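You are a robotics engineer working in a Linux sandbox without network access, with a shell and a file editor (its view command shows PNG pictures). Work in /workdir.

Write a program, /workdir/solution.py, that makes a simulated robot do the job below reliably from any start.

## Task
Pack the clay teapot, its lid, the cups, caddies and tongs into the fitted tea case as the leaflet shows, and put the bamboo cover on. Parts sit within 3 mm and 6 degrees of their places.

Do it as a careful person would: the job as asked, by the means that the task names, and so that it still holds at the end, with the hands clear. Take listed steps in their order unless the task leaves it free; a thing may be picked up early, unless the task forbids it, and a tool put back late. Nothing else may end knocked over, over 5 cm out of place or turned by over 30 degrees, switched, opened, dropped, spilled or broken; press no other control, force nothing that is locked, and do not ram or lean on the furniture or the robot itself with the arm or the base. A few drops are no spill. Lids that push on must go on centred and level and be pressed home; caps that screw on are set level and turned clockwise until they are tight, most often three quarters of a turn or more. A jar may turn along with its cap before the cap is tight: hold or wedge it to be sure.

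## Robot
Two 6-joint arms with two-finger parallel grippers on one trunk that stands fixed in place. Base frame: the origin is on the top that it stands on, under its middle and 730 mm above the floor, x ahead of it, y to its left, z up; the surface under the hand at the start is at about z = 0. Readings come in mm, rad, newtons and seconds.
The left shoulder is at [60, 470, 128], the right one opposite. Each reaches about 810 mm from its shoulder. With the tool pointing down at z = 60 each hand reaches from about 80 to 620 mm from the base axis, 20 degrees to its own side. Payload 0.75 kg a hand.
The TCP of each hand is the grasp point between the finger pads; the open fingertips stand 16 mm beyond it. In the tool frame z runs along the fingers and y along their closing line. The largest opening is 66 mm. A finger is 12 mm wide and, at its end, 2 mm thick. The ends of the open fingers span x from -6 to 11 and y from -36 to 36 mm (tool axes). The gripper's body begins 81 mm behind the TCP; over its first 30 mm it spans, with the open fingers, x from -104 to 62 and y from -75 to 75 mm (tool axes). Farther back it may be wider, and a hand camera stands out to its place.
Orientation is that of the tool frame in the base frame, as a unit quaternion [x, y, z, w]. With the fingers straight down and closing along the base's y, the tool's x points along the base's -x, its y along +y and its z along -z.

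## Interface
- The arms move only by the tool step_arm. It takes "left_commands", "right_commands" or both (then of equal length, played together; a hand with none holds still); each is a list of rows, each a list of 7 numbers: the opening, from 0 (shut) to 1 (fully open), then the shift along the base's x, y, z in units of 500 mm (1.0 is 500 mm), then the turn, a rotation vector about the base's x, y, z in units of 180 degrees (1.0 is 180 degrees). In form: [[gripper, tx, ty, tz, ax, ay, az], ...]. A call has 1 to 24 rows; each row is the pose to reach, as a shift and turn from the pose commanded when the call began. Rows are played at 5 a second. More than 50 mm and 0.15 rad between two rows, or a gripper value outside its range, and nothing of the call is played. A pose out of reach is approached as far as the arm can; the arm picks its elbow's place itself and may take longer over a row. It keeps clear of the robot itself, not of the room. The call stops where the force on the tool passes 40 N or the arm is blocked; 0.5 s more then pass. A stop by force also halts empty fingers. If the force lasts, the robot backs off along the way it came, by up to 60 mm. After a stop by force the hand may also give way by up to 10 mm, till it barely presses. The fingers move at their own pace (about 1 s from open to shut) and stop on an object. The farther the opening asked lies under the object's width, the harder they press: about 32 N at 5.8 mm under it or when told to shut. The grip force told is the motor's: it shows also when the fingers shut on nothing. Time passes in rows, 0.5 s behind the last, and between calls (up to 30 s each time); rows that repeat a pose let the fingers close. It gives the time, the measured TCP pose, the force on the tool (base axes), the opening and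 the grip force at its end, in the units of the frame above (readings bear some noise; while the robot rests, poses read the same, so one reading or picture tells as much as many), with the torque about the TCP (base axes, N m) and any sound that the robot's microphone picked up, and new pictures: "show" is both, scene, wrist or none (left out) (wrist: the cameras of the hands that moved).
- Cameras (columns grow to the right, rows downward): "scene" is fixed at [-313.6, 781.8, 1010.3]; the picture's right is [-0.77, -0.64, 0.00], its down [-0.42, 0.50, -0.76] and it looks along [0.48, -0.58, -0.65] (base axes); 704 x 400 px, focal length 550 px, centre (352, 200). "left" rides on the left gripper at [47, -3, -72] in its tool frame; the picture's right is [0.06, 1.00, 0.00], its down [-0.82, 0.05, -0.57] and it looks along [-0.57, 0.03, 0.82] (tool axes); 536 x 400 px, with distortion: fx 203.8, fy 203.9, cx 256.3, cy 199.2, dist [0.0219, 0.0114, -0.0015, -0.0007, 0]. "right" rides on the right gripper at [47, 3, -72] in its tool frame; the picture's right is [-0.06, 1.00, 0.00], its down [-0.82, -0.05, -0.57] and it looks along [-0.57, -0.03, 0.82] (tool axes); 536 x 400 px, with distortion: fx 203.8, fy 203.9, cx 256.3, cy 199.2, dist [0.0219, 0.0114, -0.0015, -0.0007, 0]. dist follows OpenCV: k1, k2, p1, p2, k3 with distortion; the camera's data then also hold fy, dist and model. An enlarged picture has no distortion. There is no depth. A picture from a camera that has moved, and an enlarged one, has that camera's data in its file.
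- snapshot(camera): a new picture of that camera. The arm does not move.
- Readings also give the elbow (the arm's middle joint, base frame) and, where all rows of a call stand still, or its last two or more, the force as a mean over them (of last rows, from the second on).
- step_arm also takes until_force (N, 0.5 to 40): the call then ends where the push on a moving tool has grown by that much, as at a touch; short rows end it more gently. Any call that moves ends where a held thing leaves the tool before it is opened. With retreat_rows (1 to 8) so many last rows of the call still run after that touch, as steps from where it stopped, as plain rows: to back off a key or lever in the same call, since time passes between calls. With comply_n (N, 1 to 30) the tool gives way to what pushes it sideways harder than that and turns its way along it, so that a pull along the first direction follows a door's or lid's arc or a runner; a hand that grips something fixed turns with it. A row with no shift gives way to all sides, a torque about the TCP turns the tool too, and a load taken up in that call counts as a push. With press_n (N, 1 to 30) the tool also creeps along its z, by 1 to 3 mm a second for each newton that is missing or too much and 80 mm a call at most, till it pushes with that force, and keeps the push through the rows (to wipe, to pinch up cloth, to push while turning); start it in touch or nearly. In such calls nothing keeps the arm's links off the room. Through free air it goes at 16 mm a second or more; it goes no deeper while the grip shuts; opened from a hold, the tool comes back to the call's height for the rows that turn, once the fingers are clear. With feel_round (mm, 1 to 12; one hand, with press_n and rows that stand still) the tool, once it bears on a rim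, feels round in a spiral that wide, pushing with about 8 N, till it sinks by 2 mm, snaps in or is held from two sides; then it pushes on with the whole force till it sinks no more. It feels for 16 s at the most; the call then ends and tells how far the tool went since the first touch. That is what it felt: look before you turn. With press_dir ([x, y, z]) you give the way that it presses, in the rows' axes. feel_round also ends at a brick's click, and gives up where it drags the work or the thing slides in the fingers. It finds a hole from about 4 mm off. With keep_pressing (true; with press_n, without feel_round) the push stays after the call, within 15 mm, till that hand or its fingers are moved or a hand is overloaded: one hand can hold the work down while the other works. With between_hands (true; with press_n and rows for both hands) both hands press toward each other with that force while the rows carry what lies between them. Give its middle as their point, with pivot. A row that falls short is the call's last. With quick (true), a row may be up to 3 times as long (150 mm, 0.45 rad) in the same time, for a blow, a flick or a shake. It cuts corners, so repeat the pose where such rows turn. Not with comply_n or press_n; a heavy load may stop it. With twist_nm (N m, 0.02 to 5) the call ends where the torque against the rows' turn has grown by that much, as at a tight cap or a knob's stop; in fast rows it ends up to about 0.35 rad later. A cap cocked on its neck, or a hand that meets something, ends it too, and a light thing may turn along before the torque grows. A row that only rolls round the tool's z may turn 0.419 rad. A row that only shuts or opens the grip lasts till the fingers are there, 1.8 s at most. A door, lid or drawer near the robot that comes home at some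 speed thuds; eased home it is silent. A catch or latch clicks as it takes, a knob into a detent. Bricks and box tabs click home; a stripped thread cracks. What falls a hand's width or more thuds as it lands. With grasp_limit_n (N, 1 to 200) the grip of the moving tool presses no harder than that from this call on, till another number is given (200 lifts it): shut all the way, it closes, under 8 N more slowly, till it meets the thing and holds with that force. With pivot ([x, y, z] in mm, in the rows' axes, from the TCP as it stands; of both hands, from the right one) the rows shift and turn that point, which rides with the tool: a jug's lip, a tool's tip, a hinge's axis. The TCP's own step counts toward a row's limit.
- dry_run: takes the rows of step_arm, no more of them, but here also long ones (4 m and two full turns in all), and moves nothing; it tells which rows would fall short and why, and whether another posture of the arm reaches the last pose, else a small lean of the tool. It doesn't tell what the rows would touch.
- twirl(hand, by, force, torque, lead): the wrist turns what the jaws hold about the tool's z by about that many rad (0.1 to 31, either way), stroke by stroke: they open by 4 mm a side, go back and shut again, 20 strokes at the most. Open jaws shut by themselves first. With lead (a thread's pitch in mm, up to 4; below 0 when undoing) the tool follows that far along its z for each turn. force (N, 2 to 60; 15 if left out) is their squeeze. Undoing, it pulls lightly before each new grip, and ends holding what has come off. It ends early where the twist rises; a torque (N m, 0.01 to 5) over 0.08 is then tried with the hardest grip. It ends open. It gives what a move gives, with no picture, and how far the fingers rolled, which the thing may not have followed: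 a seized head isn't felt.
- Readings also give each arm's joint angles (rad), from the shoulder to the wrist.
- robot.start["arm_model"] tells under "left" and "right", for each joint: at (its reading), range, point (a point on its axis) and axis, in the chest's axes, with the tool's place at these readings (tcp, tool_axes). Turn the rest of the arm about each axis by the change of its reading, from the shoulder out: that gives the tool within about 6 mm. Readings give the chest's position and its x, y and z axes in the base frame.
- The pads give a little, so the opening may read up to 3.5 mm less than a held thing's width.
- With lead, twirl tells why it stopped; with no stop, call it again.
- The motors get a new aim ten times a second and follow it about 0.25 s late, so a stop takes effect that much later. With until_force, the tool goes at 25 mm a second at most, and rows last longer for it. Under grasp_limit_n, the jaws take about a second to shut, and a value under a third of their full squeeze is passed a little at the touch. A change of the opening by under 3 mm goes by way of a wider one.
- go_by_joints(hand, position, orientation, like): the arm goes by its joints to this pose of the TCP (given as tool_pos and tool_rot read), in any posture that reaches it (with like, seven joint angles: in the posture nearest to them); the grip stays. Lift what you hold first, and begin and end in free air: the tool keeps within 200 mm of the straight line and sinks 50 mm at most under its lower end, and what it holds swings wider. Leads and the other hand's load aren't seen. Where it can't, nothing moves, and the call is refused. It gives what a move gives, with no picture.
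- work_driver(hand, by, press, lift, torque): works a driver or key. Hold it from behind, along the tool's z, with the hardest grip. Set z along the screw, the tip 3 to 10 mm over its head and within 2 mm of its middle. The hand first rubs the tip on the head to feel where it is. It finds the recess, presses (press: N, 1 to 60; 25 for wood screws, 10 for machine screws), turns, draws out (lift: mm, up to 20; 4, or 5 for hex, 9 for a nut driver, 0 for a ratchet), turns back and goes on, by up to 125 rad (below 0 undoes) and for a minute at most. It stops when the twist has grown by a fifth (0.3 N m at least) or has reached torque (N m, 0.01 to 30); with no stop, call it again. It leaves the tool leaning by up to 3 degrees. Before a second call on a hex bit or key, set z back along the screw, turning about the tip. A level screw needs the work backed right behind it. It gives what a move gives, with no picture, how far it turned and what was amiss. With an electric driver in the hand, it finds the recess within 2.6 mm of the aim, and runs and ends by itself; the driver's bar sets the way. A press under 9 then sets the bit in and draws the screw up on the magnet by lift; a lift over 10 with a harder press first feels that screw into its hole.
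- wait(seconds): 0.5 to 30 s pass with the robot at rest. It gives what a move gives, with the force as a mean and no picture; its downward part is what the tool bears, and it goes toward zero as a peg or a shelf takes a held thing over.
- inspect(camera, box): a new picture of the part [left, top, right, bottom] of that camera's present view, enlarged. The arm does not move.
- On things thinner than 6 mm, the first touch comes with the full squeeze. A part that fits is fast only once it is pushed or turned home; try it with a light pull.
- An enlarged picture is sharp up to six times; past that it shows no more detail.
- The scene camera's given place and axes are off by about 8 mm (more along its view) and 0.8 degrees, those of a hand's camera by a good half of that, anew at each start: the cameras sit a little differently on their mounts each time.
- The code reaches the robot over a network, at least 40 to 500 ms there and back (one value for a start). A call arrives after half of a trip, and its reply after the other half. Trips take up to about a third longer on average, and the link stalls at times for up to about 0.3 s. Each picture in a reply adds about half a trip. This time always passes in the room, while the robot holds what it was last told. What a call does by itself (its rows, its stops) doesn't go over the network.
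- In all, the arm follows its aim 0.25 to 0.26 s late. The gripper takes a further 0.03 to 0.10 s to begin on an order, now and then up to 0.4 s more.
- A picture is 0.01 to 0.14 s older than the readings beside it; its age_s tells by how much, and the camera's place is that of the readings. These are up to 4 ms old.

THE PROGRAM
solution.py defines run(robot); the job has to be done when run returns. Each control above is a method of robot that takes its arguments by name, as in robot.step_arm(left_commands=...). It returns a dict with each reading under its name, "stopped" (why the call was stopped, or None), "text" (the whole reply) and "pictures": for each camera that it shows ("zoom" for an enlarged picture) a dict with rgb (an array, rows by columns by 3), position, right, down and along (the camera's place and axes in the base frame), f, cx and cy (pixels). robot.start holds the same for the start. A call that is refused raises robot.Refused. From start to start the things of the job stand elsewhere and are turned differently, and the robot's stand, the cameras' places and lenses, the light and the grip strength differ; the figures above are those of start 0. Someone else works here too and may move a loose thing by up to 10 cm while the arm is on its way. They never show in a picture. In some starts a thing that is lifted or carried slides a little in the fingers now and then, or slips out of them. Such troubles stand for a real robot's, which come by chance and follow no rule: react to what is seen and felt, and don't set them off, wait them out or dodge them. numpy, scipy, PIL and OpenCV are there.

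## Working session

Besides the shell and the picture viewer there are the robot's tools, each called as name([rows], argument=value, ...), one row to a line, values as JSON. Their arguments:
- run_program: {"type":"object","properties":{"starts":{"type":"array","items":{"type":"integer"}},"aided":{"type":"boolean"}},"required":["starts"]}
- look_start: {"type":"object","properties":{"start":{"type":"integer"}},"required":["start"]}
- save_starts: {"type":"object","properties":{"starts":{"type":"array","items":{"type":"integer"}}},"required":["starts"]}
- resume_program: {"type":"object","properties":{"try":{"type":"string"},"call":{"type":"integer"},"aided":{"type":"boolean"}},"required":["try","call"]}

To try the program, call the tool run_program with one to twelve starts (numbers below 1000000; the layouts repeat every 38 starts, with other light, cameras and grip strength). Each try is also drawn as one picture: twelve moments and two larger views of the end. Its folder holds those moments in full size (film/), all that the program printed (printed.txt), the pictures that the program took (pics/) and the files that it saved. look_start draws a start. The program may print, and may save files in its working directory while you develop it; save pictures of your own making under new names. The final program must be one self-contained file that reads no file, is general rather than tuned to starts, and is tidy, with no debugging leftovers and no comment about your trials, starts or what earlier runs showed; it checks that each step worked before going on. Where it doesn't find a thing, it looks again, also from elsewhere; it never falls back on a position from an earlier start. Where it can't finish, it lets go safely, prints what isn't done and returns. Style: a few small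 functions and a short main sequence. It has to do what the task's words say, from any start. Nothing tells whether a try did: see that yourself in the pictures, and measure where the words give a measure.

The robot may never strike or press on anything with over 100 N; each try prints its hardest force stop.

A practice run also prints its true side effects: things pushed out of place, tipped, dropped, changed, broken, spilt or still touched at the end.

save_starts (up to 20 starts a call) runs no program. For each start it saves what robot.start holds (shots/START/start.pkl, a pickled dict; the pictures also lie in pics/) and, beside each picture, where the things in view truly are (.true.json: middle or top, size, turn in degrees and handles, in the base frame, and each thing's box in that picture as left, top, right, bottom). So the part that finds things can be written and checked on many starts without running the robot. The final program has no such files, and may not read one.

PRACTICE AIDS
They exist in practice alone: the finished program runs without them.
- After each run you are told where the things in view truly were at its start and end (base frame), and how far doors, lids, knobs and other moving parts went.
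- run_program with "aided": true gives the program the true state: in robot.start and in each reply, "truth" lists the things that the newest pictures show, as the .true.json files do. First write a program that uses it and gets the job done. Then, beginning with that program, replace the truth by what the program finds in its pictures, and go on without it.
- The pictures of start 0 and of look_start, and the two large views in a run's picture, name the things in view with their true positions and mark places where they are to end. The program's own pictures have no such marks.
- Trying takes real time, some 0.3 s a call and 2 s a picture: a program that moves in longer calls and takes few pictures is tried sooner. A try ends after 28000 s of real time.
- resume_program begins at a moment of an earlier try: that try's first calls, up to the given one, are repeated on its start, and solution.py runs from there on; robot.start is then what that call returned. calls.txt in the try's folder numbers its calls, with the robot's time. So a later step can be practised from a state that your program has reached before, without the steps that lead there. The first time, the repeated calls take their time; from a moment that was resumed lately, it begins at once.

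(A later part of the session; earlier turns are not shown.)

```bash
cd /workdir; cat src/a_model.py; cat src/c_arm.py
```

```text
"""Packs the tea set into its fitted case and puts the bamboo cover on.

The hand cameras find each thing by fitting its outline to the pictures. Views
of the case calibrate both arms. Every part is measured again in the fingers,
steered over its place by sight, lowered until it rests, and checked afterwards.
Lengths are in mm, angles in rad, and poses are 4 x 4 matrices.
"""
from contextlib import suppress
from dataclasses import dataclass
from functools import lru_cache
from itertools import compress, islice, product

import cv2
import numpy as np
from numpy import pi
from numpy.linalg import inv, norm
from scipy.optimize import least_squares
from scipy.spatial import ConvexHull
from scipy.spatial.transform import Rotation

DEG = pi / 180
UP = np.array([0.0, 0.0, 1.0])


class Trouble(Exception):
    """A step did not work out."""


# ---------------------------------------------------------------- geometry

def pose(x=0, y=0, z=0, rx=0, ry=0, rz=0):
    matrix = np.eye(4)
    matrix[:3, :3] = cv2.Rodrigues(np.array([rx, ry, rz], float))[0]
    matrix[:3, 3] = x, y, z
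    return matrix


def coords(matrix):
    return np.r_[matrix[:3, 3], Rotation.from_matrix(matrix[:3, :3]).as_rotvec()]


def apply(matrix, points):
    return points @ matrix[:3, :3].T + matrix[:3, 3]


def unit(vectors):
    return vectors / np.maximum(norm(vectors, axis=-1, keepdims=True), 1e-9)


def apart(a, b):
    """Distance and angle between two poses."""
    step = coords(inv(a) @ b)
    return norm(step[:3]), norm(step[3:])


def level(matrix):
    """The nearest pose that stands upright on the table."""
    return pose(*matrix[:2, 3], rz=np.arctan2(matrix[1, 0], matrix[0, 0]))


def ring(radius, z, x=0, y=0, count=40, start=0, end=None):
    angles = np.linspace(start, 2 * pi if end is None else end, count, end is not None)
    return np.c_[x + radius * np.cos(angles), y + radius * np.sin(angles), np.full(count, z)]


def rounded(half_x, half_y, radius, z, x=0, y=0):
    corners = enumerate([(1, 1), (-1, 1), (-1, -1), (1, -1)])
    return np.vstack([ring(radius, z, x + i * (half_x - radius), y + j * (half_y - radius),
                           4, k * pi / 2, (k + 1) * pi / 2) for k, (i, j) in corners])


def box(xs, ys, zs):
    return np.array(list(product(xs, ys, zs)), float)


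def lathe(*profile, count=40):
    return np.vstack([ring(radius, z, count=count) for radius, z in profile])


def block(half_x, half_y, radius, bottom, top, bevel=0):
    levels = [(0, bottom), (0, top - bevel), (bevel, top)]
    return np.vstack([rounded(half_x - cut, half_y - cut, radius - cut, z) for cut, z in levels])


def tube(radius, *path):
    """Convex pieces of a tube along (x, z) points."""
    centres = np.array([(x, 0, z) for x, z in path], float)
    circle = ring(radius, 0, count=12)
    rings = [centre + circle[:, :1] * np.cross([0, 1, 0], along) + circle * [0, 1, 0]
             for centre, along in zip(centres, unit(np.gradient(centres, axis=0)))]
    return [np.r_[a, b] for a, b in zip(rings, rings[1:])]


class Shape:
    """Convex solids, the loops round hollows and prints in their faces, and points along all edges."""

    def __init__(self, solids, loops=(), step=3):
        self.planes, edges = [], []
        for corners in solids:
            hull = ConvexHull(corners)
            faces = hull.equations[:, :3]
            self.planes.append(np.unique(hull.equations.round(4), axis=0))
            edges += [(*corners[np.delete(hull.simplices[i], k)], faces[i], faces[j], faces[j])
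                      for (i, k), j in np.ndenumerate(hull.neighbors)
                      if (faces[i, 2], i) > (faces[j, 2], j) and faces[i] @ faces[j] < 0.9999]
        for loop in loops:
            before = np.roll(loop, 1, 0)
            face = unit(np.cross(before, loop).sum(0))
            edges += [(a, b, face, unit(np.cross(face, b - a)), face) for a, b in zip(before, loop)]
        samples = []
        for a, b, *faces in edges:
            count = round(norm(b - a) / step + 0.25)
            samples += [(a + (b - a) * (i + 0.5) / count, unit(b - a), *faces) for i in range(count)]
        self.points, self.along, *self.faces = np.array(samples).transpose(1, 0, 2)
        self.size = np.ptp(self.points, axis=0)
        self.middle = self.points.min(0) + self.size / 2

    def gap(self, points):
        """How far points lie outside the shape, at least."""
        return np.min([(points @ p[:, :3].T + p[:, 3]).max(1) for p in self.planes], axis=0)

    def hides(self, points, eye, margin):
        """Which points the shape, grown by a margin, hides from the eye."""
        hidden = np.zeros(len(points), bool)
        close = norm(np.cross(unit(points - eye), self.middle - eye), axis=1) < norm(self.size) / 2 + 2
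        for planes in self.planes if close.any() else ():
            near, far = (p @ planes[:, :3].T + planes[:, 3] - margin for p in (points[close], eye))
            cut = near / (near - far + 1e-9)
            entry, leave = np.where(far < near, cut, 0), np.where(far > near, cut, 1)
            hidden[close] |= entry.max(1, initial=0) < leave.min(1, initial=1)
        return hidden

    def outline(self, eye):
        """The edge points that show from the eye, and their directions away from the surface."""
        sight = unit(eye - self.points)
        first, second, _ = self.faces
        one, two, beyond = ((sight * face).sum(1) for face in self.faces)
        creases = (np.minimum(one, beyond) > 0.12) & ((first * second).sum(1) < 0.4)
        shown = np.flatnonzero((one * beyond < 0) | creases)
        shown = shown[~self.hides(self.points[shown], eye, -0.15)]
        outward = unit((np.sign(one) * (one * second.T - two * first.T)).T)
        return self.points[shown], self.along[shown], outward[shown]


# ---------------------------------------------------------------- the things

# A material's colours lie along a line in the plane of log(red / green), log(blue / green).
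FOAM = (0.75, -0.08), (1.15, -0.25), 0.13
CLAY = (0.29, -0.15), (0.62, -0.38), 0.09
BAMBOO = (0.18, -0.4), (0.27, -0.8), 0.11
WALNUT = (0.42, -0.96), (0.62, -0.6), 0.2
YELLOW = (0.13, -0.25), (0.29, -1.8), 0.12
BLUE = (-0.2, 0.2), (-0.55, 0.2), 0.14
CELADON = (-0.08, -0.1), (-0.28, -0.34), 0.06
PAPER = (0.02, -0.07), (0.07, -0.14), 0.08
CLOTH = (-0.17, 0.0), (-0.27, -0.04), 0.09
# Blue tin and celadon where they mirror the red foam.
PURPLE = (0.1, 0.3), (0.6, 0.25), 0.18
OLIVE = (-0.12, -0.2), (-0.12, -0.35), 0.06


@dataclass(eq=False)
class Kind:
    """A shape with its main colour, how often it repeats in a turn, any second colour,
    and the share of its outline that the pictures must bear out for a find to be sure."""
    name: str
    shape: Shape
    colour: tuple = ()
    symmetry: int = 1
    trim: tuple = ()
    sure: float = 0.5


TONG = np.r_[box([-41], [2.95, 5.95], [0, 18]), box([65], [7, 10], [0, 18])]
TONGS = Kind("tongs", Shape([TONG, TONG * [1, -1, 1], np.r_[
    box([-65], [-5, 5], [0, 18]), box([-41], [-5.95, 5.95], [0, 18])]]), BAMBOO)
TEAPOT = Kind("teapot", Shape([
    lathe((27.5, 0), (28.9, 2), (28.9, 48.5), (25.4, 59), (24.4, 60)),
    *tube(4.15, (-28, 10), (-40, 10), (-45.7, 12.3), (-48, 18), (-48, 38.3), (-45.7, 44), (-40, 46.3), (-27, 46.3)),
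    *tube(4.8, (27, 29.8), (40, 37.5), (48, 54.3))], [ring(20.85, 60)]), CLAY)
LID = Kind("lid", Shape([lathe((24, 7.7), (24.5, 8.3), (24.5, 8.9), (23.5, 9.9), (10, 13.5)),
                         lathe((6.2, 13.5), (7.05, 25.3), (6.3, 26), count=16),
                         lathe((19.5, 0), (19.5, 7.7))]), CLAY, 24)
CUP = Kind("cup", Shape([lathe((15, 0), (27.25, 36.5), (27.15, 37.3), (26.45, 38))], [ring(24.7, 38)]),
           CELADON, 24, trim=OLIVE)
LEAF = np.c_[[18.8] * 12, [0, -2.1, -2.3, -5.8, -9.8, -6.6, -2, 2, 7, 11.1, 6.5, 2.7],
             [40.5, 35, 28.7, 31.2, 32.4, 26, 24.3, 24.3, 26.3, 35, 33.5, 30.2]]
SQUARE = Kind("square caddy", Shape([block(18.85, 18.85, 2.9, 0, 62, 1.3)],
                                    [apply(pose(rz=k * pi / 2), LEAF) for k in range(4)]), BLUE, 4, trim=PURPLE)
HEXAGON = Kind("six-sided caddy", Shape([lathe((21.95, 0), (21.9, 61.9), count=6)]), YELLOW, 6)
# The size of the leaf on each side of a caddy, and whether it is lighter or darker than the tin.
PRINTS = {SQUARE: (1, 1), HEXAGON: (0.52, -1)}
COVER = Kind("cover", Shape([block(132, 62, 7.4, 0, 92, 2.3), block(44, 7.5, 3, 92, 111, 2)]),
             BAMBOO, 2, trim=WALNUT, sure=0.75)
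CASE = Kind("case", Shape([block(125.75, 55.75, 5.3, 10, 24)], [
    np.r_[ring(30.1, 24, -60, 17, 48, -169 * DEG, 169 * DEG), box([-116], [22.7, 11.3], [24])],
    ring(20.75, 24, 25, 17), rounded(20.1, 20.1, 2, 24, 94, 27), ring(23.25, 24, 94, -27, 6),
    np.r_[box([-91.1], [-30.9, -43.1], [24]), box([41.1], [-48.2, -25.8], [24])]]), FOAM)
LEAFLET = Kind("leaflet", Shape([
    np.r_[box([-210, 210], [-96, -93], [0]), box([-210, 210], [45, 48], [265])]], step=8), PAPER, sure=0.4)

# The ways in which each kind can rest, as a tilt and a spin about its own axis (degrees).
UPRIGHT = [(0, 0)]
LYING = {TONGS: [(90, 90)], TEAPOT: [(90, 60), (90, 120), (90, 240), (90, 300)], LID: [(137.5, 0)],
         CUP: [(72, 0), (180, 0)], SQUARE: [(90, 0)], HEXAGON: [(90, 30)], COVER: [(90, 90)]}

PADS = pose(3.5, 0, 12.5)
FINGER = [np.r_[box(inner_x, [inner_y], [z]), box(outer_x, [outer_y], [z])]
          for z, inner_x, inner_y, outer_x, outer_y in [
              (16, (-1, 10.5), 0, (-1, 10.5), 2), (-15, (-8.7, 17.4), 2, (-5, 14), 20),
              (-35, (-15, 23), 4, (-10, 18), 33), (-70, (-24, 26), 6, (-24, 26), 42)]]


@lru_cache(None)
def fingers(opening):
    return Shape([(np.r_[a, b] + [0, opening / 2, 0]) * [1, side, 1]
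                  for a, b in zip(FINGER, FINGER[1:]) for side in (1, -1)], step=8)


@dataclass(eq=False)
class Thing:
    """A thing in the room, how well the pictures bear it out, and the tool poses tried on it."""
    kind: Kind
    pose: np.ndarray
    support: float = 0.0
    lost: bool = False
    tried: tuple = ()

    @property
    def middle(self):
        return apply(self.pose, self.kind.shape.middle)

    @property
    def stands(self):
        """Whether it is upright on the table."""
        return self.pose[2, 2] > 0.995 and self.pose[2, 3] < 6

    @property
    def points(self):
        return apply(self.pose, self.kind.shape.points[::4])

    @property
    def grip(self):
        return TIPPED[self.kind] if self.pose[2, 2] < 0.15 and self.kind in TIPPED else GRIPS[self.kind]

    @property
    def bottom(self):
        points = self.kind.shape.points
        return apply(self.pose, points)[:, 2].min() - points[:, 2].min()

    def grounded(self):
        """The same thing, lowered or raised until it touches the table."""
        return Thing(self.kind, pose(z=-self.bottom) @ self.pose)


@dataclass
class Grip:
    """Where the pads take a kind, how wide it is there, at which turns, how hard (N), how far the hand may lean
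    so that its camera still sees a side, how high over its place it arrives, and how far to nudge it if it catches."""
    point: tuple
    width: float
    turns: range
    force: float
    leans: range = range(-40, 41, 10)
    rise: float = 50
    nudge: float = 1

    def grasp(self, turn, lean, cant=0):
        """The tool's pose in the thing's frame."""
        return pose(rz=turn * DEG) @ pose(*self.point, ry=pi + lean * DEG) @ pose(rx=cant * DEG) @ inv(PADS)


GRIPS = {
    TONGS: Grip((-22, 0, 15.5), 15, range(0, 360, 180), 10),
    TEAPOT: Grip((0, 0, 42), 58, range(0, 360, 180), 25),
    LID: Grip((0, 0, 19.5), 13.5, range(0, 360, 15), 20),
    CUP: Grip((0, 0, 34), 54.5, range(0, 360, 15), 15, nudge=0),
    SQUARE: Grip((0, 0, 47), 37.7, range(0, 360, 90), 25, leans=range(-40, 0, 10)),
    HEXAGON: Grip((0, 0, 47), 38, range(0, 360, 60), 25, leans=range(-40, 0, 10)),
    COVER: Grip((0, 0, 99), 14.2, range(0, 360, 180), 200, rise=100, nudge=3),
}
# The grips that serve only to right a thing which has tipped over.
TIPPED = {
    TEAPOT: Grip((0, 0, 36), 58, range(45, 360, 90), 200, leans=range(0)),
    LID: Grip((0, 0, 8.5), 49, range(0, 360, 15), 15, leans=range(0)),
    CUP: Grip((0, 0, 24), 50, range(0, 360, 15), 15, leans=range(0)),
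}

# In the leaflet's order: each part, its place in the case's frame, and how deep it sinks in there.
PACKING = [
    (TONGS, pose(-25.3, -37, 16), 8),
    (TEAPOT, pose(-60, 17, 10), 14),
    (LID, pose(-60, 17, 63), 8),
    *[(CUP, pose(25, 17, z), 14) for z in (10, 22, 34, 46)],
    (SQUARE, pose(94, 27, 10), 14),
    (HEXAGON, pose(94, -27, 10), 14),
    (COVER, pose(0, 0, 10), 14),
]


# ---------------------------------------------------------------- the arms

UPPER_ARM, FOREARM, HAND, REACH = (59.55, 0, 300), 300, 199.8, 590
LIMITS = np.array([[-3.05, -1.81, 0.04, -3.05, 0.2, -3.05], [3.05, 1.22, 3.1, 3.05, 2.19, 3.05]])
STANDOFF, LIFT = 65, 40
WAYPOINTS = np.mgrid[120:500:60, -360:361:60].reshape(2, -1).T
GRIPPER = Kind("gripper", Shape([
    *(box([x, x + 83], [y, y + 50], [-111, -81]) for x in (-104, -21) for y in (-75, -25, 25)),
    box([25, 75], [-25, 25], [-81, -55]), box([-50, 50], [-50, 50], [-245, -111])], step=14))
STAND = Thing(Kind("stand", Shape([
    lathe((50, 0), (50, 36), count=16), np.r_[ring(38, 36, count=8), ring(32, 110, -25, count=8)],
    np.r_[ring(22, 110, -25, count=8), ring(22, 450, -140, count=8)],
    *(lathe((radius, 0), (radius, top), count=16) + [60, y, 0]
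      for radius, top in ((110, 18), (62, 150)) for y in (470, -470))], step=30)), pose())


class Arm:
    """One arm. Its poses are true ones: the readings, corrected by the calibrated joint offsets."""

    def __init__(self, robot, side):
        self.robot, self.side, self.sign = robot, side, 1 if side == "left" else -1
        self.shoulder = np.array([60, 470 * self.sign, 128])
        self.offsets, self.tint, self.grip = np.zeros(6), np.zeros(2, np.float32), 1.0
        # How far a joint's command has to lead it, falling and rising, against friction and weight.
        self.lead = np.array([[-2.5, -42, -15, -2, -5, -3], [2, -4, 0, 2, 3, 2]]) / 1000
        self.rising = np.ones(6, int)
        self.load, self.hold, self.width = None, None, 0
        self.read(robot.start)
        picture = robot.start["pictures"][side]
        axes = Rotation.from_matrix(np.c_[picture["right"], picture["down"], picture["along"]])
        self.mount = self.given_mount = inv(self.tool) @ pose(*picture["position"], *axes.as_rotvec())
        self.command = self.tool
        self.home = pose(250, 470 * self.sign, 280, ry=pi)

    def forward(self, q):
        return (pose(*self.shoulder, rz=q[0]) @ pose(ry=q[1]) @ pose(*UPPER_ARM, ry=q[2])
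                @ pose(z=FOREARM, rz=q[3]) @ pose(ry=q[4]) @ pose(z=HAND, rz=q[5]))

    def inverse(self, tool):
        wrist = tool[:3, 3] - HAND * tool[:3, 2] - self.shoulder
        span, upper, crank = norm(wrist), norm(UPPER_ARM), np.arctan2(UPPER_ARM[0], UPPER_ARM[2])
        bend = np.arccos(np.clip((span ** 2 - upper ** 2 - FOREARM ** 2) / (2 * upper * FOREARM), -1, 1))
        lift = np.arccos(wrist[2] / span) - np.arctan2(FOREARM * np.sin(bend), upper + FOREARM * np.cos(bend))
        swing = np.arctan2(wrist[1], wrist[0])
        rest = pose(ry=-lift - bend) @ pose(rz=-swing) @ tool
        return np.array([swing, lift - crank, bend + crank, np.arctan2(rest[1, 2], rest[0, 2]),
                         np.arccos(rest[2, 2].clip(-1, 1)), np.arctan2(rest[2, 1], -rest[2, 0])])

    def true_pose(self, joints):
        return self.forward(joints + self.offsets)

    @property
    def tool(self):
        return self.true_pose(self.joints)

    def strain(self, tool):
        """A cost that grows as the arm straightens, and is infinite out of its range."""
        joints = self.inverse(tool)
        slack = (joints - self.offsets - LIMITS) * [[1], [-1]]
        return max(1.3 - joints[2], 0) ** 2 if joints[2] > 0.62 and slack.min() > 0.06 else np.inf

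    def drawn_in(self, tool):
        """The pose, drawn toward the shoulder if the arm would be nearly straight or its wrist bent too far there."""
        wrist = tool[:3, 3] - HAND * tool[:3, 2] - self.shoulder
        excess = norm(wrist[:2]) - np.sqrt(max(REACH ** 2 - wrist[2] ** 2, 0))
        joints = self.inverse(pose(*-max(excess, 0) * unit(wrist[:2])) @ tool)
        joints[4] = min(joints[4], LIMITS[1, 4] + self.offsets[4] - 0.065)
        return self.forward(joints)

    def read(self, reply):
        turn = Rotation.from_quat(reply[self.side + "_tool_rot"]).as_rotvec()
        self.joints = self.inverse(pose(*reply[self.side + "_tool_pos"], *turn))
        self.opening = reply[self.side + "_grip_width"]
        self.posture = reply[self.side + "_joint angles"]
        if self.load:
            self.load.pose = self.tool @ self.hold

    def call(self, control, **arguments):
        try:
            return getattr(self.robot, control)(**arguments)
        except self.robot.Refused as refusal:
            raise Trouble(f"a move was refused ({refusal})") from refusal

    def anchor(self):
        """Sets the commanded pose outright, as all rows count from it."""
        self.read(self.call("go_by_joints", hand=self.side, position=self.command[:3, 3].tolist(), like=self.posture,
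                            orientation=Rotation.from_matrix(self.command[:3, :3]).as_quat().tolist()))

    def rows(self, commands):
        rows, last = [], 0
        for aim in commands:
            turn = coords(aim @ inv(self.command))[3:] / pi
            last = turn if norm(turn - last) < 1 else turn - 2 * unit(turn)
            rows.append([self.grip, *(aim - self.command)[:3, 3] / 500, *last])
        return {self.side + "_commands": rows}

    def allows(self, path):
        """Whether the arm can go through these poses without meeting the robot itself."""
        some = path[::-(len(path) // 24 + 1)][::-1]
        commands = [self.forward(self.inverse(tool) - self.offsets + self.lead[1]) for tool in some]
        return "meet" not in self.call("dry_run", **self.rows(commands))["text"]

    def play(self, commands, **options):
        for first in range(0, len(commands), 20):
            batch = commands[first:first + 20]
            reply = self.call("step_arm", **self.rows(batch), **options)
            self.read(reply)
            self.command = self.forward(self.joints) if reply["stopped"] else batch[-1]
            if self.load and ("left the tool" in str(reply["stopped"]) or not -6 < self.opening - self.width < 3):
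                self.load.lost, self.load = True, None
                raise Trouble("the fingers do not hold it")
            if reply["stopped"]:
                raise Trouble(reply["stopped"])

    def follow(self, path, learn=True):
        """Moves through true poses, leading each joint by what it lags; in free air, learns that lag."""
        commands, last = [self.command], self.joints
        for tool in path:
            joints = self.inverse(tool) - self.offsets
            self.rising = np.where(abs(joints - last) > 0.0006, joints > last, self.rising)
            aim, last = joints + np.choose(self.rising, self.lead), joints
            step = coords(inv(commands[-1]) @ self.forward(aim))
            count = int(max(norm(step[:3]) / 48, norm(step[3:]) / 0.145)) + 1
            commands += [commands[-1] @ pose(*step * (k + 1) / count) for k in range(count)]
        self.play(commands[1:])
        if learn:
            self.lead[self.rising, range(6)] += 0.4 * (last - self.joints).clip(-0.01, 0.01)

    def glide(self, goal, pace=20, learn=True):
        """Moves in a straight line, by pace (mm) a row."""
        start = self.tool
        step = coords(inv(start) @ goal)
        count = int(norm(step[:3]) / pace) + 1
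        self.follow([start @ pose(*step * share) for share in np.linspace(0, 1, count + 1).clip(0.1 / count)], learn)

    def set_fingers(self, opening, **options):
        self.grip = min(opening / 66, 1)
        self.play([self.command] * 2, **options)

    def look(self):
        return View(self, self.call("snapshot", camera=self.side)["pictures"][self.side])


def calibrate(arms, sightings):
    """Finds joint offsets and camera mounts from views, each with the case's pose in its camera's frame.

    Gives the case's pose in the room, and how badly each sighting fits.
    """
    if not sightings:
        raise Trouble("the case cannot be found")
    first = sightings[0][0].camera @ sightings[0][1]
    spread = np.r_[([0.06] * 6 + [6] * 3 + [0.008] * 3) * 2, 100, 100, 1]

    def adopt(values):
        values = values * spread
        for arm, own in zip(arms, values[:24].reshape(2, 12)):
            arm.offsets, arm.mount = own[:6], arm.given_mount @ pose(*own[6:])
        return pose(*first[:2, 3] + values[24:26], rz=np.arctan2(first[1, 0], first[0, 0]) + values[26])

    def misses(case):
        return np.array([coords(inv(case) @ view.camera @ local) / norm(local[:3, 3]) * 230
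                         for view, local in sightings]) / [0.4, 0.4, 0.6, 0.003, 0.003, 0.002]

    best = least_squares(lambda values: np.r_[misses(adopt(values)).ravel(), values], np.zeros(27),
                         loss="soft_l1", f_scale=3)
    case = adopt(best.x)
    return case, norm(misses(case), axis=1)


# ---------------------------------------------------------------- planning

def clearance(points, things):
    least = 25
    for thing in things:
        shape, local = thing.kind.shape, apply(inv(thing.pose), points)
        near = local[(abs(local - shape.middle) < shape.size / 2 + max(least, 0)).all(1)]
        if len(near):
            least = min(least, shape.gap(near).min())
    return least


def holds(holder, place):
    """Whether a place is upright in or over a hollow of this thing."""
    x, y, _ = apply(inv(holder.pose), place[:3, 3])
    return place[2, 2] > 0.9 and (abs(x) < 126 and abs(y) < 56 if holder.kind is CASE else np.hypot(x, y) < 8)


def hand_points(opening):
    return np.r_[GRIPPER.shape.points, fingers(round(min(opening, 66))).points]


def sweep(arm, start, end):
    """Poses along a straight way on which the hand turns about the vertical, as its wrist allows."""
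    a, b = arm.inverse(start), arm.inverse(end)
    rough = (b - a) @ [1, 0, 0, 0, 0, -1]
    heading = np.arctan2(end[1, 1], end[0, 1]) - np.arctan2(start[1, 1], start[0, 1])
    turn = rough + (heading - rough + pi) % (2 * pi) - pi
    shift, lean = (end - start)[:3, 3], coords(inv(start) @ pose(rz=-turn) @ end)[3:]
    count = int(max(norm(shift) / 32, (abs(turn) + norm(lean)) / 0.13)) + 1
    return [arm.drawn_in(pose(*start[:3, 3] + share * shift, rz=share * turn) @ pose(*-start[:3, 3]) @ start
                         @ pose(0, 0, 0, *share * lean)) for share in np.linspace(0, 1, count + 1)[1:]]


def smooth(arm, path):
    """Whether the arm can follow these poses within its range and without flipping its wrist."""
    jumps = np.diff([arm.inverse(tool) for tool in path], axis=0)
    return abs(jumps).max(initial=0) < 0.6 and all(arm.strain(tool) < np.inf for tool in path[2:])


def hazard(corners, below):
    """The length of a way over the table; it counts fivefold where a load could fall on something."""
    line = np.vstack([np.linspace([*a, 15], [*b, 15], int(norm(b - a) / 5) + 5) for a, b in zip(corners, corners[1:])])
    over = [thing.kind.shape.gap(apply(inv(thing.pose), line)) < 35 for thing in below]
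    return len(line) + 4 * np.any(over, axis=0).sum()


def route(arm, goal, obstacles):
    """A free way to the goal: up no higher than needed, across (by a detour where that is safer) and down."""
    start, points = arm.tool, hand_points(66)
    if arm.load:
        points = np.r_[points, apply(inv(start), arm.load.points)]
    hang = max(-(points @ end[2, :3]).min() for end in (start, goal))
    margin = min(14, clearance(apply(start, points), obstacles), max(clearance(apply(goal, points), obstacles), 2)) - 2
    ways = product([[], *WAYPOINTS[:, None]], (85 if arm.load else 130, 150, 220))
    below = obstacles if arm.load else ()
    for detour, floor in sorted(ways, key=lambda way: way[1] * hazard([start[:2, 3], *way[0], goal[:2, 3]], below)):
        high = [pose(z=max(floor + hang - end[2, 3], 0)) @ end for end in (start, goal)]
        stops = [start, high[0], *(pose(*via - end[:2, 3]) @ end for via in detour for end in high), high[1], goal]
        path = [tool for a, b in zip(stops, stops[1:]) if not np.allclose(a, b) for tool in sweep(arm, a, b)]
        free = (clearance(apply(tool, points), obstacles) > margin for tool in path[1:])
        if smooth(arm, [start, *path]) and all(free) and arm.allows(path):
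            return path
    raise Trouble("there is no free way")


def effort(arm, tool, grip, rise, obstacles):
    """How awkward it is to take or leave a thing with this tool pose: infinite where it can't be done."""
    ends = pose(z=rise) @ tool @ pose(rz=0.1), tool @ pose(z=-STANDOFF, rz=-0.1)
    strain = max(arm.strain(stop) for stop in (tool, *ends))
    if strain == np.inf:
        return strain
    hand = hand_points(grip.width + 24)
    points = np.vstack([apply(stop, hand) for stop in (tool, pose(z=rise) @ tool, tool @ pose(z=-STANDOFF))])
    room = min(clearance(points, obstacles), 4 * points[:, 2].min())
    return 4 * strain + 8 / room if room > 1.5 else np.inf


def stances(arms, thing, obstacles, rise, leans, cants=(0,)):
    """The effort of each possible way to have the fingers on a thing, by arm, turn, lean and cant."""
    near, costs = [other for other in obstacles if not holds(other, thing.pose)], {}
    for arm, turn, lean, cant in product(arms, thing.grip.turns, leans, cants):
        tool = thing.pose @ thing.grip.grasp(turn, lean, cant)
        cost = effort(arm, tool, thing.grip, rise, near) + abs(cant) / 8
        if cost < np.inf and clearance(apply(tool, hand_points(thing.grip.width + 24)), [thing]) > -3:
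            costs[arm, turn, lean, cant] = cost + 2 * sum(apart(tool, old)[1] < 20 * DEG for old in thing.tried)
    return costs


def gets_to(arm, tool):
    """Whether the arm stays clear of the robot itself at this pose, with a little to spare."""
    closer = pose(*5 * unit(arm.shoulder - tool[:3, 3])[:2]) @ tool
    return arm.allows([*sweep(arm, arm.tool, pose(z=100) @ closer), closer])


def plan(arms, thing, target, obstacles):
    """The easiest way to bring a thing to a target, if there is any: the arm, the grasp,
    and the turn about the target that the thing's symmetry allows."""
    grip, ways = thing.grip, {}
    puts = stances(arms, Thing(thing.kind, target), obstacles, grip.rise, grip.leans)
    for (arm, turn, lean, _), cost in stances(arms, thing, obstacles, LIFT, grip.leans).items():
        for spin in range(0, 360, 360 // thing.kind.symmetry):
            put = puts.get((arm, (turn + spin) % 360, lean, 0), np.inf)
            twist = apart(thing.pose, target @ pose(rz=spin * DEG))[1]
            ways[arm, turn, lean, spin] = cost + put + ((lean + 8) / 30) ** 2 + 0.05 * twist
    for arm, turn, lean, spin in sorted((way for way in ways if ways[way] < np.inf), key=ways.get):
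        if gets_to(arm, thing.pose @ grip.grasp(turn, lean)):
            return arm, grip.grasp(turn, lean), pose(rz=spin * DEG)
    return None


def stopovers(arms, thing, obstacles):
    """Ways to put a thing on a free spot, as nearly upright as the hand allows: the arm, the grasp, the thing there."""
    grip, takes = thing.grip, stances(arms, thing, obstacles, LIFT, range(-150, 151, 15), range(-16, 17, 8))
    easiest = sorted(takes, key=lambda way: takes[way] + (way[2] / 35) ** 2)
    easiest = islice((way for way in easiest if gets_to(way[0], thing.pose @ grip.grasp(*way[1:]))), 8)
    for steepest, (arm, turn, lean, cant) in product((60, 50, 35), easiest):
        grasp, tilt = grip.grasp(turn, lean, cant), np.clip(lean, -steepest, steepest) - lean
        lifted = arm.drawn_in(pose(z=85) @ thing.pose @ grasp)
        for spot, yaw in product(sorted(WAYPOINTS, key=lambda spot: norm(spot - thing.middle[:2])), range(0, 360, 30)):
            place = Thing(thing.kind, pose(*spot, rz=yaw * DEG) @ pose(ry=tilt * DEG) @ pose(rz=-turn * DEG)).grounded()
            tool = place.pose @ grip.grasp(turn, lean)
            if (clearance(place.points, obstacles) > 24 and effort(arm, tool, grip, LIFT, obstacles) < 3
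                    and smooth(arm, sweep(arm, lifted, pose(z=85) @ tool))):
                yield arm, grasp, place


def viewpoint(arm, target, distance, lean=0, roll=0, swing=0):
    """A tool pose with the target clear in the camera's view; it leans toward the arm's shoulder."""
    x, y = np.subtract(target, arm.shoulder)[:2]
    return (pose(*target, rz=np.arctan2(y, x) + swing * DEG) @ pose(ry=pi - lean * DEG)
            @ pose(rz=roll * DEG) @ pose(0.14 * distance - 37, 0, -distance))
```

```bash
cd /workdir; cat src/z_debug.py; cat dev/build.sh; cat dev/ed.py; ls; ls runs 2>/dev/null | tail -30
```

```text
# ---------------------------------------------------------------- development only
import pickle, time, traceback
np.set_printoptions(precision=2, suppress=True, linewidth=250)
NAMES = {'bamboo tongs': TONGS, 'clay teapot': TEAPOT, 'clay lid': LID, 'celadon cup': CUP, 'square caddy': SQUARE,
         'six-sided caddy': HEXAGON, 'bamboo cover': COVER, 'fitted tea case': CASE, 'leaflet': LEAFLET}
CALLS, NOTES, LAST = [], [], {}


def note(*a):
    NOTES.append("%d " % len(CALLS) + " ".join("%.2f" % x if isinstance(x, (float, np.floating)) else str(x) for x in a))


def dev(a, b):
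    c = coords(inv(a) @ b)
    return "(%.1f %.1f %.1f | %.1f %.1f %.1f)" % (*c[:3], *c[3:] / DEG)


def truth(kind):
    out = []
    for t in LAST.get('truth') or []:
        if NAMES.get(t['name']) is kind:
            out.append(Thing(kind, pose(*t['centre'][:2], t['foot_top_z'][0], rz=t['yaw'] * DEG), t.get('tilt', 0)))
            out[-1].centre = np.array(t['centre'], float)
    return out


def true_miss(thing, seat):
    try:
        t = min(truth(thing.kind), key=lambda t: apart(t.pose, thing.pose)[0])
        c = apply(inv(truth(CASE)[0].pose @ seat), t.centre) - thing.kind.shape.middle
        return "TRUE(%.1f %.1f %.1f tilt %s)" % (*c, t.support)
    except Exception:
        return ""


def force(arm):
    return LAST[arm.side + "_ft_force"]


class Spy:
    def __init__(self, robot):
        self.r, self.start, self.Refused = robot, robot.start, robot.Refused
        LAST.update(robot.start)

    def __getattr__(self, name):
        def call(**kw):
            try:
                reply = getattr(self.r, name)(**kw)
            except self.Refused as e:
                CALLS.append((name, kw, str(e)))
                note("REFUSED", name, e)
                raise
            CALLS.append((name, kw, reply))
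            LAST.update({k: v for k, v in reply.items() if k != 'truth' or reply.get('pictures')})
            if reply.get("stopped") or any(w in reply.get("text", "") for w in ("short", "sound", "thud", "clear")):
                note("REPLY", name, reply.get("stopped"), [l for l in reply["text"].split("\n") if not l.startswith(("left_", "right_", "chest", "time", "truth"))][:3])
            return reply
        return call


plain_run, FITS, STATE = run, [], {}


def wrap(owner, name, before=None, after=None):
    plain = owner[name] if isinstance(owner, dict) else getattr(owner, name)

    def wrapped(*a, **k):
        if before:
            before(*a, **k)
        result = plain(*a, **k)
        if after:
            try:
                after(result, *a, **k)
            except Exception:
                note("debug failed", name, traceback.format_exc()[-200:])
        return result
    owner.update({name: wrapped}) if isinstance(owner, dict) else setattr(owner, name, wrapped)


def callers():
    return [f.name for f in traceback.extract_stack()[-14:-3] if f.name != "wrapped"]


def after_measure(result, view, thing, slack, others=()):
    by, p = callers(), STATE["p"]
    FITS.append(dict(i=getattr(view, 'i', 0), kind=thing.kind.name, guess=thing.pose, slack=slack, others=[(t.kind.name, t.pose) for t in others],
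                     pose=result.pose, support=result.support, offsets=view.arm.offsets, mount=view.arm.mount, tint=view.arm.tint, by=by,
                     seat=STATE.get("seat"), case=p.case.pose))
    more = []
    if thing.kind is not CASE and ("insert" in by or "check" in by):
        more = "miss", dev(p.case.pose @ STATE["seat"], result.pose), true_miss(result, STATE["seat"])
    note("CHECK" if "check" in by and more else " see", thing.kind.name, result.support, dev(thing.pose, result.pose), *more)


def after_search(result, views, kind, known, *a, **k):
    true = sorted((t for t in truth(kind) if all(o.kind is not kind or norm(o.middle - t.middle) > 15 for o in known)), key=lambda t: norm(t.middle - result.middle))
    note("FOUND", kind.name, result.support, result.middle.round(), "tilt", int(np.arccos(min(1, result.pose[2, 2])) / DEG), *(("TRUE", true[0].centre, true[0].support) if true else ()))
    if true and HELP and (norm(true[0].middle - result.middle) > 15 + 20 * (kind in (LEAFLET, COVER)) or result.support < 0.41):
        note("HELPED", kind.name, true[0].middle, "tilt", true[0].support)
        if true[0].support < 10:
            result.pose, result.support = true[0].pose, 1


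HELP = False
import builtins
print = lambda *a, **k: None if a and ('In place' in str(a[0]) or 'sabotage' in str(a[0])) else builtins.print(*a, **k)
G = globals()
wrap(Packer, "__init__", lambda p, r: STATE.update(p=p))
wrap(Packer, "insert", lambda p, arm, seat, *a: STATE.update(seat=seat))
wrap(Packer, "check", lambda p, view, thing, seat, *a: STATE.update(seat=seat))
wrap(Arm, "look", after=lambda view, arm: setattr(view, "i", len(CALLS)))
wrap(Arm, "glide", after=lambda r, arm, goal, *a, **k: note("  glide", callers()[-1], goal[2, 3], dev(goal, arm.tool), force(arm)))
wrap(Arm, "set_fingers", after=lambda r, arm, opening, **k: opening or note("  shut", arm.opening))
wrap(Trouble, "__init__", lambda e, text: note("TROUBLE", text, callers()[-4:]))
def sabotage(p, arm, seat, depth, play):
    rng = STATE.setdefault("rng", np.random.default_rng(int(abs(arm.joints[0]) * 1e6)))
    if not DROP or arm.load in STATE.setdefault("dropped", []) or rng.random() > DROP * (0.3 if arm.load.kind is CUP else 1.2):
        return
    STATE["dropped"].append(arm.load)
    goal = pose(z=GRIPS[arm.load.kind].rise) @ p.case.pose @ seat @ inv(arm.hold)
    path = route(arm, goal, p.others(arm.load))
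    k = int(rng.integers(1, len(path)))
    load, arm.load = arm.load, None
    plain, n = arm.rows, [0]
    def rows(commands):
        r = plain(commands)
        for row in r[arm.side + "_commands"]:
            n[0] += 1
            if n[0] > k:
                row[0] = min(1, (GRIPS[load.kind].width + 8) / 66)
        return r
    arm.rows = rows
    note("SABOTAGE", load.kind.name, k, len(path))
    try:
        arm.follow(path[:k + 4], learn=False)
    finally:
        del arm.rows
        load.pose, load.lost = arm.tool @ arm.hold, True
    raise Trouble("sabotage")


DROP = 0
wrap(Packer, "insert", sabotage)
wrap(G, "uprightness", after=lambda r, *a: note("  upright", r))
wrap(Packer, "set_down", lambda p, arm, place: note("SETDOWN", arm.side, place[:3, 3].round(), "tilt", np.arccos(place[2, 2].clip(-1, 1)) / DEG, "tool", np.arccos(-arm.tool[2, 2]) / DEG))
plain_pack = Packer.pack


def lenient_pack(p, kind, seat, depth):
    try:
        plain_pack(p, kind, seat, depth)
    except Trouble:
        print("GAVE UP", kind.name)
        if not DROP:
            raise
        p.things = [t for t in p.things if not t.lost]


Packer.pack = lenient_pack
wrap(G, "measure", after=after_measure)
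wrap(G, "search", after=after_search)
wrap(G, "confirm", after=lambda r, views, thing, *a: "check" in callers() and note("SECOND", thing.kind.name, thing.support, "->", r.support, len(views), dev(thing.pose, r.pose)))
wrap(G, "calibrate", after=lambda r, arms, s: (NOTES and "misses" in NOTES[-1] and len(CALLS) > int(NOTES[-1].split()[0]) and NOTES.pop(), note("misses", r[1].round(1), coords(r[0])[[0, 1, 5]])))
wrap(G, "plan", after=lambda r, arms, thing, target, *a: (r or "stage" not in callers()) and note("PLAN", thing.kind.name, *(
    (r[0].side, "lean", np.arcsin(r[1][2, 0]) / DEG, r[0].inverse(thing.pose @ r[1]), r[0].inverse(target @ r[2] @ r[1])) if r else ())))


def run(robot):
    t0, c0 = time.time(), time.process_time()
    try:
        plain_run(Spy(robot))
    except Exception:
        note("CRASH", traceback.format_exc())
        print(traceback.format_exc()[-400:])
    print(len(CALLS), "calls", round(time.time() - t0), "s", round(time.process_time() - c0), "cpu", sum("TROUBLE" in n for n in NOTES), "troubles")
    open("notes.txt", "w").write("\n".join(NOTES) + "\n")
    if not getattr(robot, "replay", False) is True:
        pickle.dump((robot.start, CALLS), open("log.pkl", "wb"))
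    pickle.dump(FITS, open("fits.pkl", "wb"))
#!/bin/sh
cd /workdir && cat src/a_model.py src/b_vision.py src/c_arm.py src/d_job.py src/z_debug.py > solution.py && python3 -c "import solution"
A,B,C,D,Z=['/workdir/src/'+n for n in('a_model.py','b_vision.py','c_arm.py','d_job.py','z_debug.py')]
def sub(f,a,b):
    s=open(f).read();assert s.count(a)==1,(f,a,s.count(a));open(f,'w').write(s.replace(a,b))
def between(f,a,b,new):
    s=open(f).read();i=s.index(a);j=s.index(b,i+1) if b else len(s);open(f,'w').write(s[:i]+new+s[j:])
__pycache__
dev
old
pics
runs
shots
solution.py
src
start0
030_start196
031_start197
032_start198
033_start199
036_start200
036_start201
036_start202
036_start203
036_start204
036_start205
036_start206
036_start207
036_start208
036_start209
036_start210
036_start211
038_start202
039_start200
040_start211
041_start210
042_start209
043_start208
044_start207
045_start206
046_start205
047_start205
048_start210
049_start204
050_start203
051_start201
```

```bash
cd /workdir; cat dev/pv.py; cat dev/dbg.py; cat dev/t71.py; cat dev/t61.py; cat dev/t60.py; nproc
```

```text
"views of an unaided run, rebuilt from its pictures"
import sys,pickle,glob,json,types
S=types.ModuleType('S');sys.modules['S']=S
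exec(''.join(open('/workdir/src/'+n).read() for n in('a_model.py','b_vision.py','c_arm.py','d_job.py')),S.__dict__)
from S import *
class R: pass
def rebuild(run,start,count=26):
    r=R();r.start=pickle.load(open('/workdir/shots/%d/start.pkl'%start,'rb'));p=Packer(r);A={a.side:a for a in p.arms};V=[]
    for f in sorted(glob.glob('/workdir/runs/%s_start%d/pics/*.png'%(run,start)))[3:3+count]:
        pic=json.load(open(f[:-3]+'json'));pic['rgb']=cv2.imread(f)[...,::-1];a=A[f.split('_')[-1][:-4]]
        axes=Rotation.from_matrix(np.c_[pic['right'],pic['down'],pic['along']])
        a.joints=a.inverse(pose(*pic['position'],*axes.as_rotvec())@inv(a.given_mount));v=View(a,pic);v.i=f.split('/')[-1][:3];V.append(v)
    return p,V
def setup(p,V):
    for a in p.arms:a.tint=colour_cast([v for v in V[:12] if v.arm is a])
    s=[x for v in V[:12] for x in sight_case(v)];p.case=Thing(CASE,calibrate(p.arms,s)[0]);p.find(V[:12],LEAFLET,COVER)
    for v in V[12:]:s+=sight_case(v);p.case.pose=calibrate(p.arms,s)[0]
    p.case.pose=calibrate(p.arms,list(compress(s,calibrate(p.arms,s)[1]<12)))[0]
def rgb(v):
    m,a,b=cv2.split(v.tones);g=m-(a+b)/6;return np.dstack([g+b/2,g,g+a/2])
import sys,types
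S=types.ModuleType('solution');sys.modules['solution']=S
exec(''.join(open('/workdir/src/'+n).read() for n in('a_model.py','b_vision.py','c_arm.py','d_job.py','z_debug.py')),S.__dict__)
import dbg
from rp import *
np.set_printoptions(precision=1,suppress=True,linewidth=200)
c6=lambda m:coords(m)*[1,1,1,57.3,57.3,57.3]
def go(d):
    out=[]
    for f,v in fits(d,lambda f:f['kind']=='tongs' and 'check' in f['by']):
        T=inv(f['case']@f['seat']);b=measure(v,f['G'],LOOSE,f['O']);LAST['truth']=v.truth
        out.append('%s eye %4.0f %.2f %s | %.2f %s %s'%(d[-3:],(T@v.camera)[0,3],f['support'],c6(T@f['pose'])[[0,2,4]],b.support,c6(T@b.pose),true_miss(b,f['seat'])))
    return out
import multiprocessing as mp
print(*sorted(sum(mp.Pool(2).map(go,sorted(glob.glob('/workdir/runs/01[6-9]_*')+glob.glob('/workdir/runs/020_*'))),[]),key=lambda l:float(l.split()[2])),sep='\n')
import sys,glob,cv2,numpy as np
ims=[]
for a in sys.argv[2:]:
    r,n=a.split(':');f=glob.glob('/workdir/runs/%s/pics/%03d_*.png'%(r,int(n)))[0]
    im=cv2.resize(cv2.imread(f),(402,300),interpolation=cv2.INTER_AREA);im=np.uint8(255*(im/255)**0.7)
    cv2.putText(im,a[-7:],(4,16),0,0.55,(0,255,255),1);ims.append(im)
while len(ims)%4:ims.append(0*ims[0])
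cv2.imwrite(sys.argv[1],np.vstack([np.hstack(ims[i:i+4]) for i in range(0,len(ims),4)]))
import numpy as np
# case, tongs, teapot, lid, 4 cups, square, hexagon (x y z turn) before the cover; then case and cover at the end
D={
188:"300 -64 12 -89;262 -41 25 -88;317 -3 40 -89;317 -5 76 0;318 -89 53 0;318 -89 41 0;318 -90 29 0;319 -88 65 0;329 -158 41 92;276 -158 41 -29;301 -64 12 -89;302 -65 66 91",
189:"306 -98 12 -94;270 -70 25 -95;327 -38 40 -95;327 -38 76 0;320 -126 65 0;320 -125 41 0;321 -125 29 0;320 -126 53 0;325 -194 41 176;273 -190 41 -34;306 -98 12 -94;305 -99 66 85",
190:"324 24 12 -91;287 49 25 -91;342 85 40 -92;343 84 76 0;341 -2 29 0;341 -2 65 0;341 -2 53 0;341 -3 41 0;349 -71 41 178;294 -70 41 -152;324 24 12 -91;324 25 66 -91",
191:"290 -18 12 -84;251 3 25 -84;301 46 40 -84;302 45 76 0;310 -42 29 0;311 -41 65 0;310 -41 53 0;311 -41 41 0;327 -109 41 6;274 -114 41 -26;290 -18 12 -84;291 -19 66 96",
192:"319 55 12 -89;283 80 25 -89;335 117 40 -89;336 115 76 0;336 30 41 0;337 30 53 0;336 30 29 0;337 29 65 0;348 -39 41 -179;293 -39 41 91;319 55 12 -89;319 54 66 91",
193:"292 -47 12 -83;253 -26 25 -83;301 16 40 -83;302 14 76 0;311 -69 53 0;312 -71 29 0;312 -70 41 0;312 -70 65 0;330 -136 41 -82;277 -142 41 -83;292 -47 12 -83;294 -48 66 -83",
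194:"353 -35 12 -96;319 -7 25 -96;377 23 40 -96;377 22 76 0;367 -63 29 0;367 -62 53 0;367 -63 41 0;367 -61 65 0;369 -132 41 -96;316 -125 41 -157;353 -35 12 -96;353 -36 66 -96",
195:"315 100 12 -90;278 125 25 -90;332 161 40 -90;331 160 76 0;333 75 29 0;331 75 53 0;330 75 65 0;332 75 41 0;341 7 41 90;287 6 41 -90;315 100 12 -90;314 100 66 -90",
196:"265 -100 12 -90;228 -75 25 -90;282 -39 40 -91;282 -40 76 0;282 -125 41 0;283 -125 65 0;282 -126 29 0;283 -125 53 0;292 -195 41 -90;237 -195 41 -29;265 -100 12 -90;265 -101 66 -90",
197:"256 -33 12 -86;217 -10 25 -85;269 29 40 -86;268 28 76 0;275 -57 41 0;275 -57 29 0;275 -57 53 0;274 -57 65 0;290 -123 41 94;237 -128 41 154;256 -33 12 -86;256 -33 66 -86",
198:"339 -59 12 -85;300 -38 25 -85;351 3 40 -86;351 2 76 0;360 -83 29 0;360 -84 41 0;359 -83 53 0;359 -82 65 0;375 -151 41 96;321 -155 41 155;340 -59 12 -85;339 -60 66 -85",
199:"342 65 12 -96;308 93 25 -96;364 125 40 -96;364 123 76 0;355 40 41 0;355 40 53 0;356 40 29 0;356 39 65 0;359 -31 41 85;306 -26 41 85;342 65 12 -96;341 66 66 -96",
}
P=[("tongs",-25.3,-37,360),("pot",-60,17,360),("lid",-60,17,0)]+[("cup",25,17,0)]*4+[("sq",94,27,90),("hex",94,-27,60)]
def off(case,t,p):
    a=np.radians(case[3]);R=np.array([[np.cos(a),-np.sin(a)],[np.sin(a),np.cos(a)]])
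    d=np.linalg.norm(t[:2]-case[:2]-R@p[1:3]);s=p[3]
    return d,(abs((t[3]-case[3]+s/2)%s-s/2) if s else 0)
for k,v in D.items():
    T=np.array([r.split() for r in v.split(';')],float)
    o=np.array([off(T[0],t,p) for t,p in zip(T[1:10],P)]+[off(T[10],T[11],("cover",0,0,180))])
    print(k,' '.join('%.1f'%d for d in o[:,0]),'| max %.1f mm %.0f deg'%tuple(o.max(0)),'| z',sorted(T[1:10,2].astype(int).tolist()))
2
```

```bash
cd /workdir; ls runs/036_start203/pics | grep png | sed -n 28,60p | tr '\n' ' '; python dev/t61.py dev/a.png $(ls runs/036_start203/pics | grep png | awk -F_ '$1>=118 && $1<=158 {print "036_start203:"$1}'); cat runs/036_start203/printed.txt | head; cat dev/rp.py
```

```text
101_left.png 105_left.png 112_left.png 114_left.png 116_left.png 123_left.png 125_left.png 127_left.png 129_left.png 136_left.png 138_left.png 140_left.png 143_left.png 145_left.png 151_left.png 156_left.png 160_left.png 162_left.png 164_left.png 171_left.png 173_left.png 175_left.png 178_left.png 186_left.png 191_left.png 195_left.png 197_left.png 199_left.png 206_left.png 208_left.png 210_left.png 212_left.png 219_left.png In place: tongs, seen 2.0 mm aside.
In place: teapot, seen 0.7 mm aside.
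In place: lid, seen 2.5 mm aside.
In place: cup, seen 0.7 mm aside.
In place: cup, seen 0.6 mm aside.
In place: cup, seen 0.2 mm aside.
In place: cup, seen 0.7 mm aside.
In place: square caddy, seen 0.6 mm aside.
In place: six-sided caddy, seen 0.4 mm aside.
In place: cover, seen 0.3 mm aside.
import sys,pickle,time,glob;sys.path[:0]=['/workdir','/workdir/dev']
from solution import *
import solution as S
from vis import grid
class R: pass
def load(d,lo=0,hi=1e9):
    r=R();r.start,C=pickle.load(open(d+'/log.pkl','rb'));p=Packer(r);A={a.side:a for a in p.arms};V=[]
    for i,(name,kw,rep) in enumerate(C):
        if isinstance(rep,str):continue
        if 'left_tool_pos' in rep:
            for a in p.arms:a.read(rep)
        if name=='snapshot' and lo<=i+1<=hi:
            v=View(A[kw['camera']],rep['pictures'][kw['camera']]);v.i=i+1;v.truth=rep.get('truth');V.append(v)
    return p,V,C
def tr(src,kind):
    LAST['truth']=src;return truth(kind)
def rgb(v):
    m,a,b=cv2.split(v.tones);g=m-(a+b)/6;return np.dstack([g+b/2,g,g+a/2])
def draw(v,things=(),k=1,others=(),gain=0,text=''):
    im=cv2.convertScaleAbs(cv2.resize(rgb(v)*(.6+.4*v.clear[...,None]),None,fx=k,fy=k,interpolation=cv2.INTER_CUBIC),alpha=1.4)
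    pt=lambda p:tuple(((p+.5)*k*16-8).astype(int))
    for t in things:
        P,uv,n=v.outline(t.kind.shape,t.pose);s=v.shows(apply(t.pose,P),others);uv,n=uv[s],n[s]
        if not s.any():continue
        off,w=find_edges(v,np.dstack([v.tones,v.likeness(t.kind.colour)]),uv,n,1.5)
        for p,m,o,w in zip(uv,n,off,w):
            cv2.circle(im,pt(p),8,(0,255,0) if w>.5 and abs(o)<1 else (255,0,255),-1,cv2.LINE_AA,4)
            if w>0 and gain:cv2.line(im,pt(p),pt(p+m*o*gain),(255,255,0),1,cv2.LINE_AA,4)
    cv2.putText(im,'%s %s %s'%(getattr(v,'i',''),' '.join('%.2f'%t.support for t in things),text),(4,16),0,.5,(0,255,255),1)
    return im
class Replay:
    replay=True
    class Refused(Exception):pass
    def __init__(s,d):s.start,s.C=pickle.load(open(d+'/log.pkl','rb'));s.i=0
    def __getattr__(s,name):
        def call(**kw):
            n,k,r=s.C[s.i];s.i+=1;assert n==name,(s.i,n,name)
            if isinstance(r,str):raise s.Refused(r)
            return r
        return call
KINDS={k.name:k for k in [*NAMES.values(),GRIPPER,STAND.kind]}
def fits(d,pick=lambda f:True):
    "yields (record, view) with the calibration of that moment"
    r=R();r.start,C=pickle.load(open(d+'/log.pkl','rb'));last=None
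    for f in pickle.load(open(d+'/fits.pkl','rb')):
        if not pick(f):continue
        if last is None or last.i!=f['i']:
            name,kw,rep=C[f['i']-1];a=Arm(r,kw['camera']);a.offsets,a.mount,a.tint=f['offsets'],f['mount'],f['tint']
            rd=[c[2] for c in C[:f['i']] if 'left_tool_pos' in c[2]][-1];a.read(rd)
            last=View(a,list(rep['pictures'].values())[0]);last.i=f['i'];last.truth=rep.get('truth');last.pic=list(rep['pictures'].values())[0];last.rd=rd
        f['K']=KINDS[f['kind']];f['O']=[Thing(KINDS[n],p) for n,p in f['others'] if n in KINDS];f['T']=Thing(f['K'],f['pose'],f['support']);f['G']=Thing(f['K'],f['guess'])
        yield f,last
if __name__=='__main__':
    import os
    d=os.path.abspath(sys.argv[1]);r=Replay(d);os.chdir(d);S.run(r)
```

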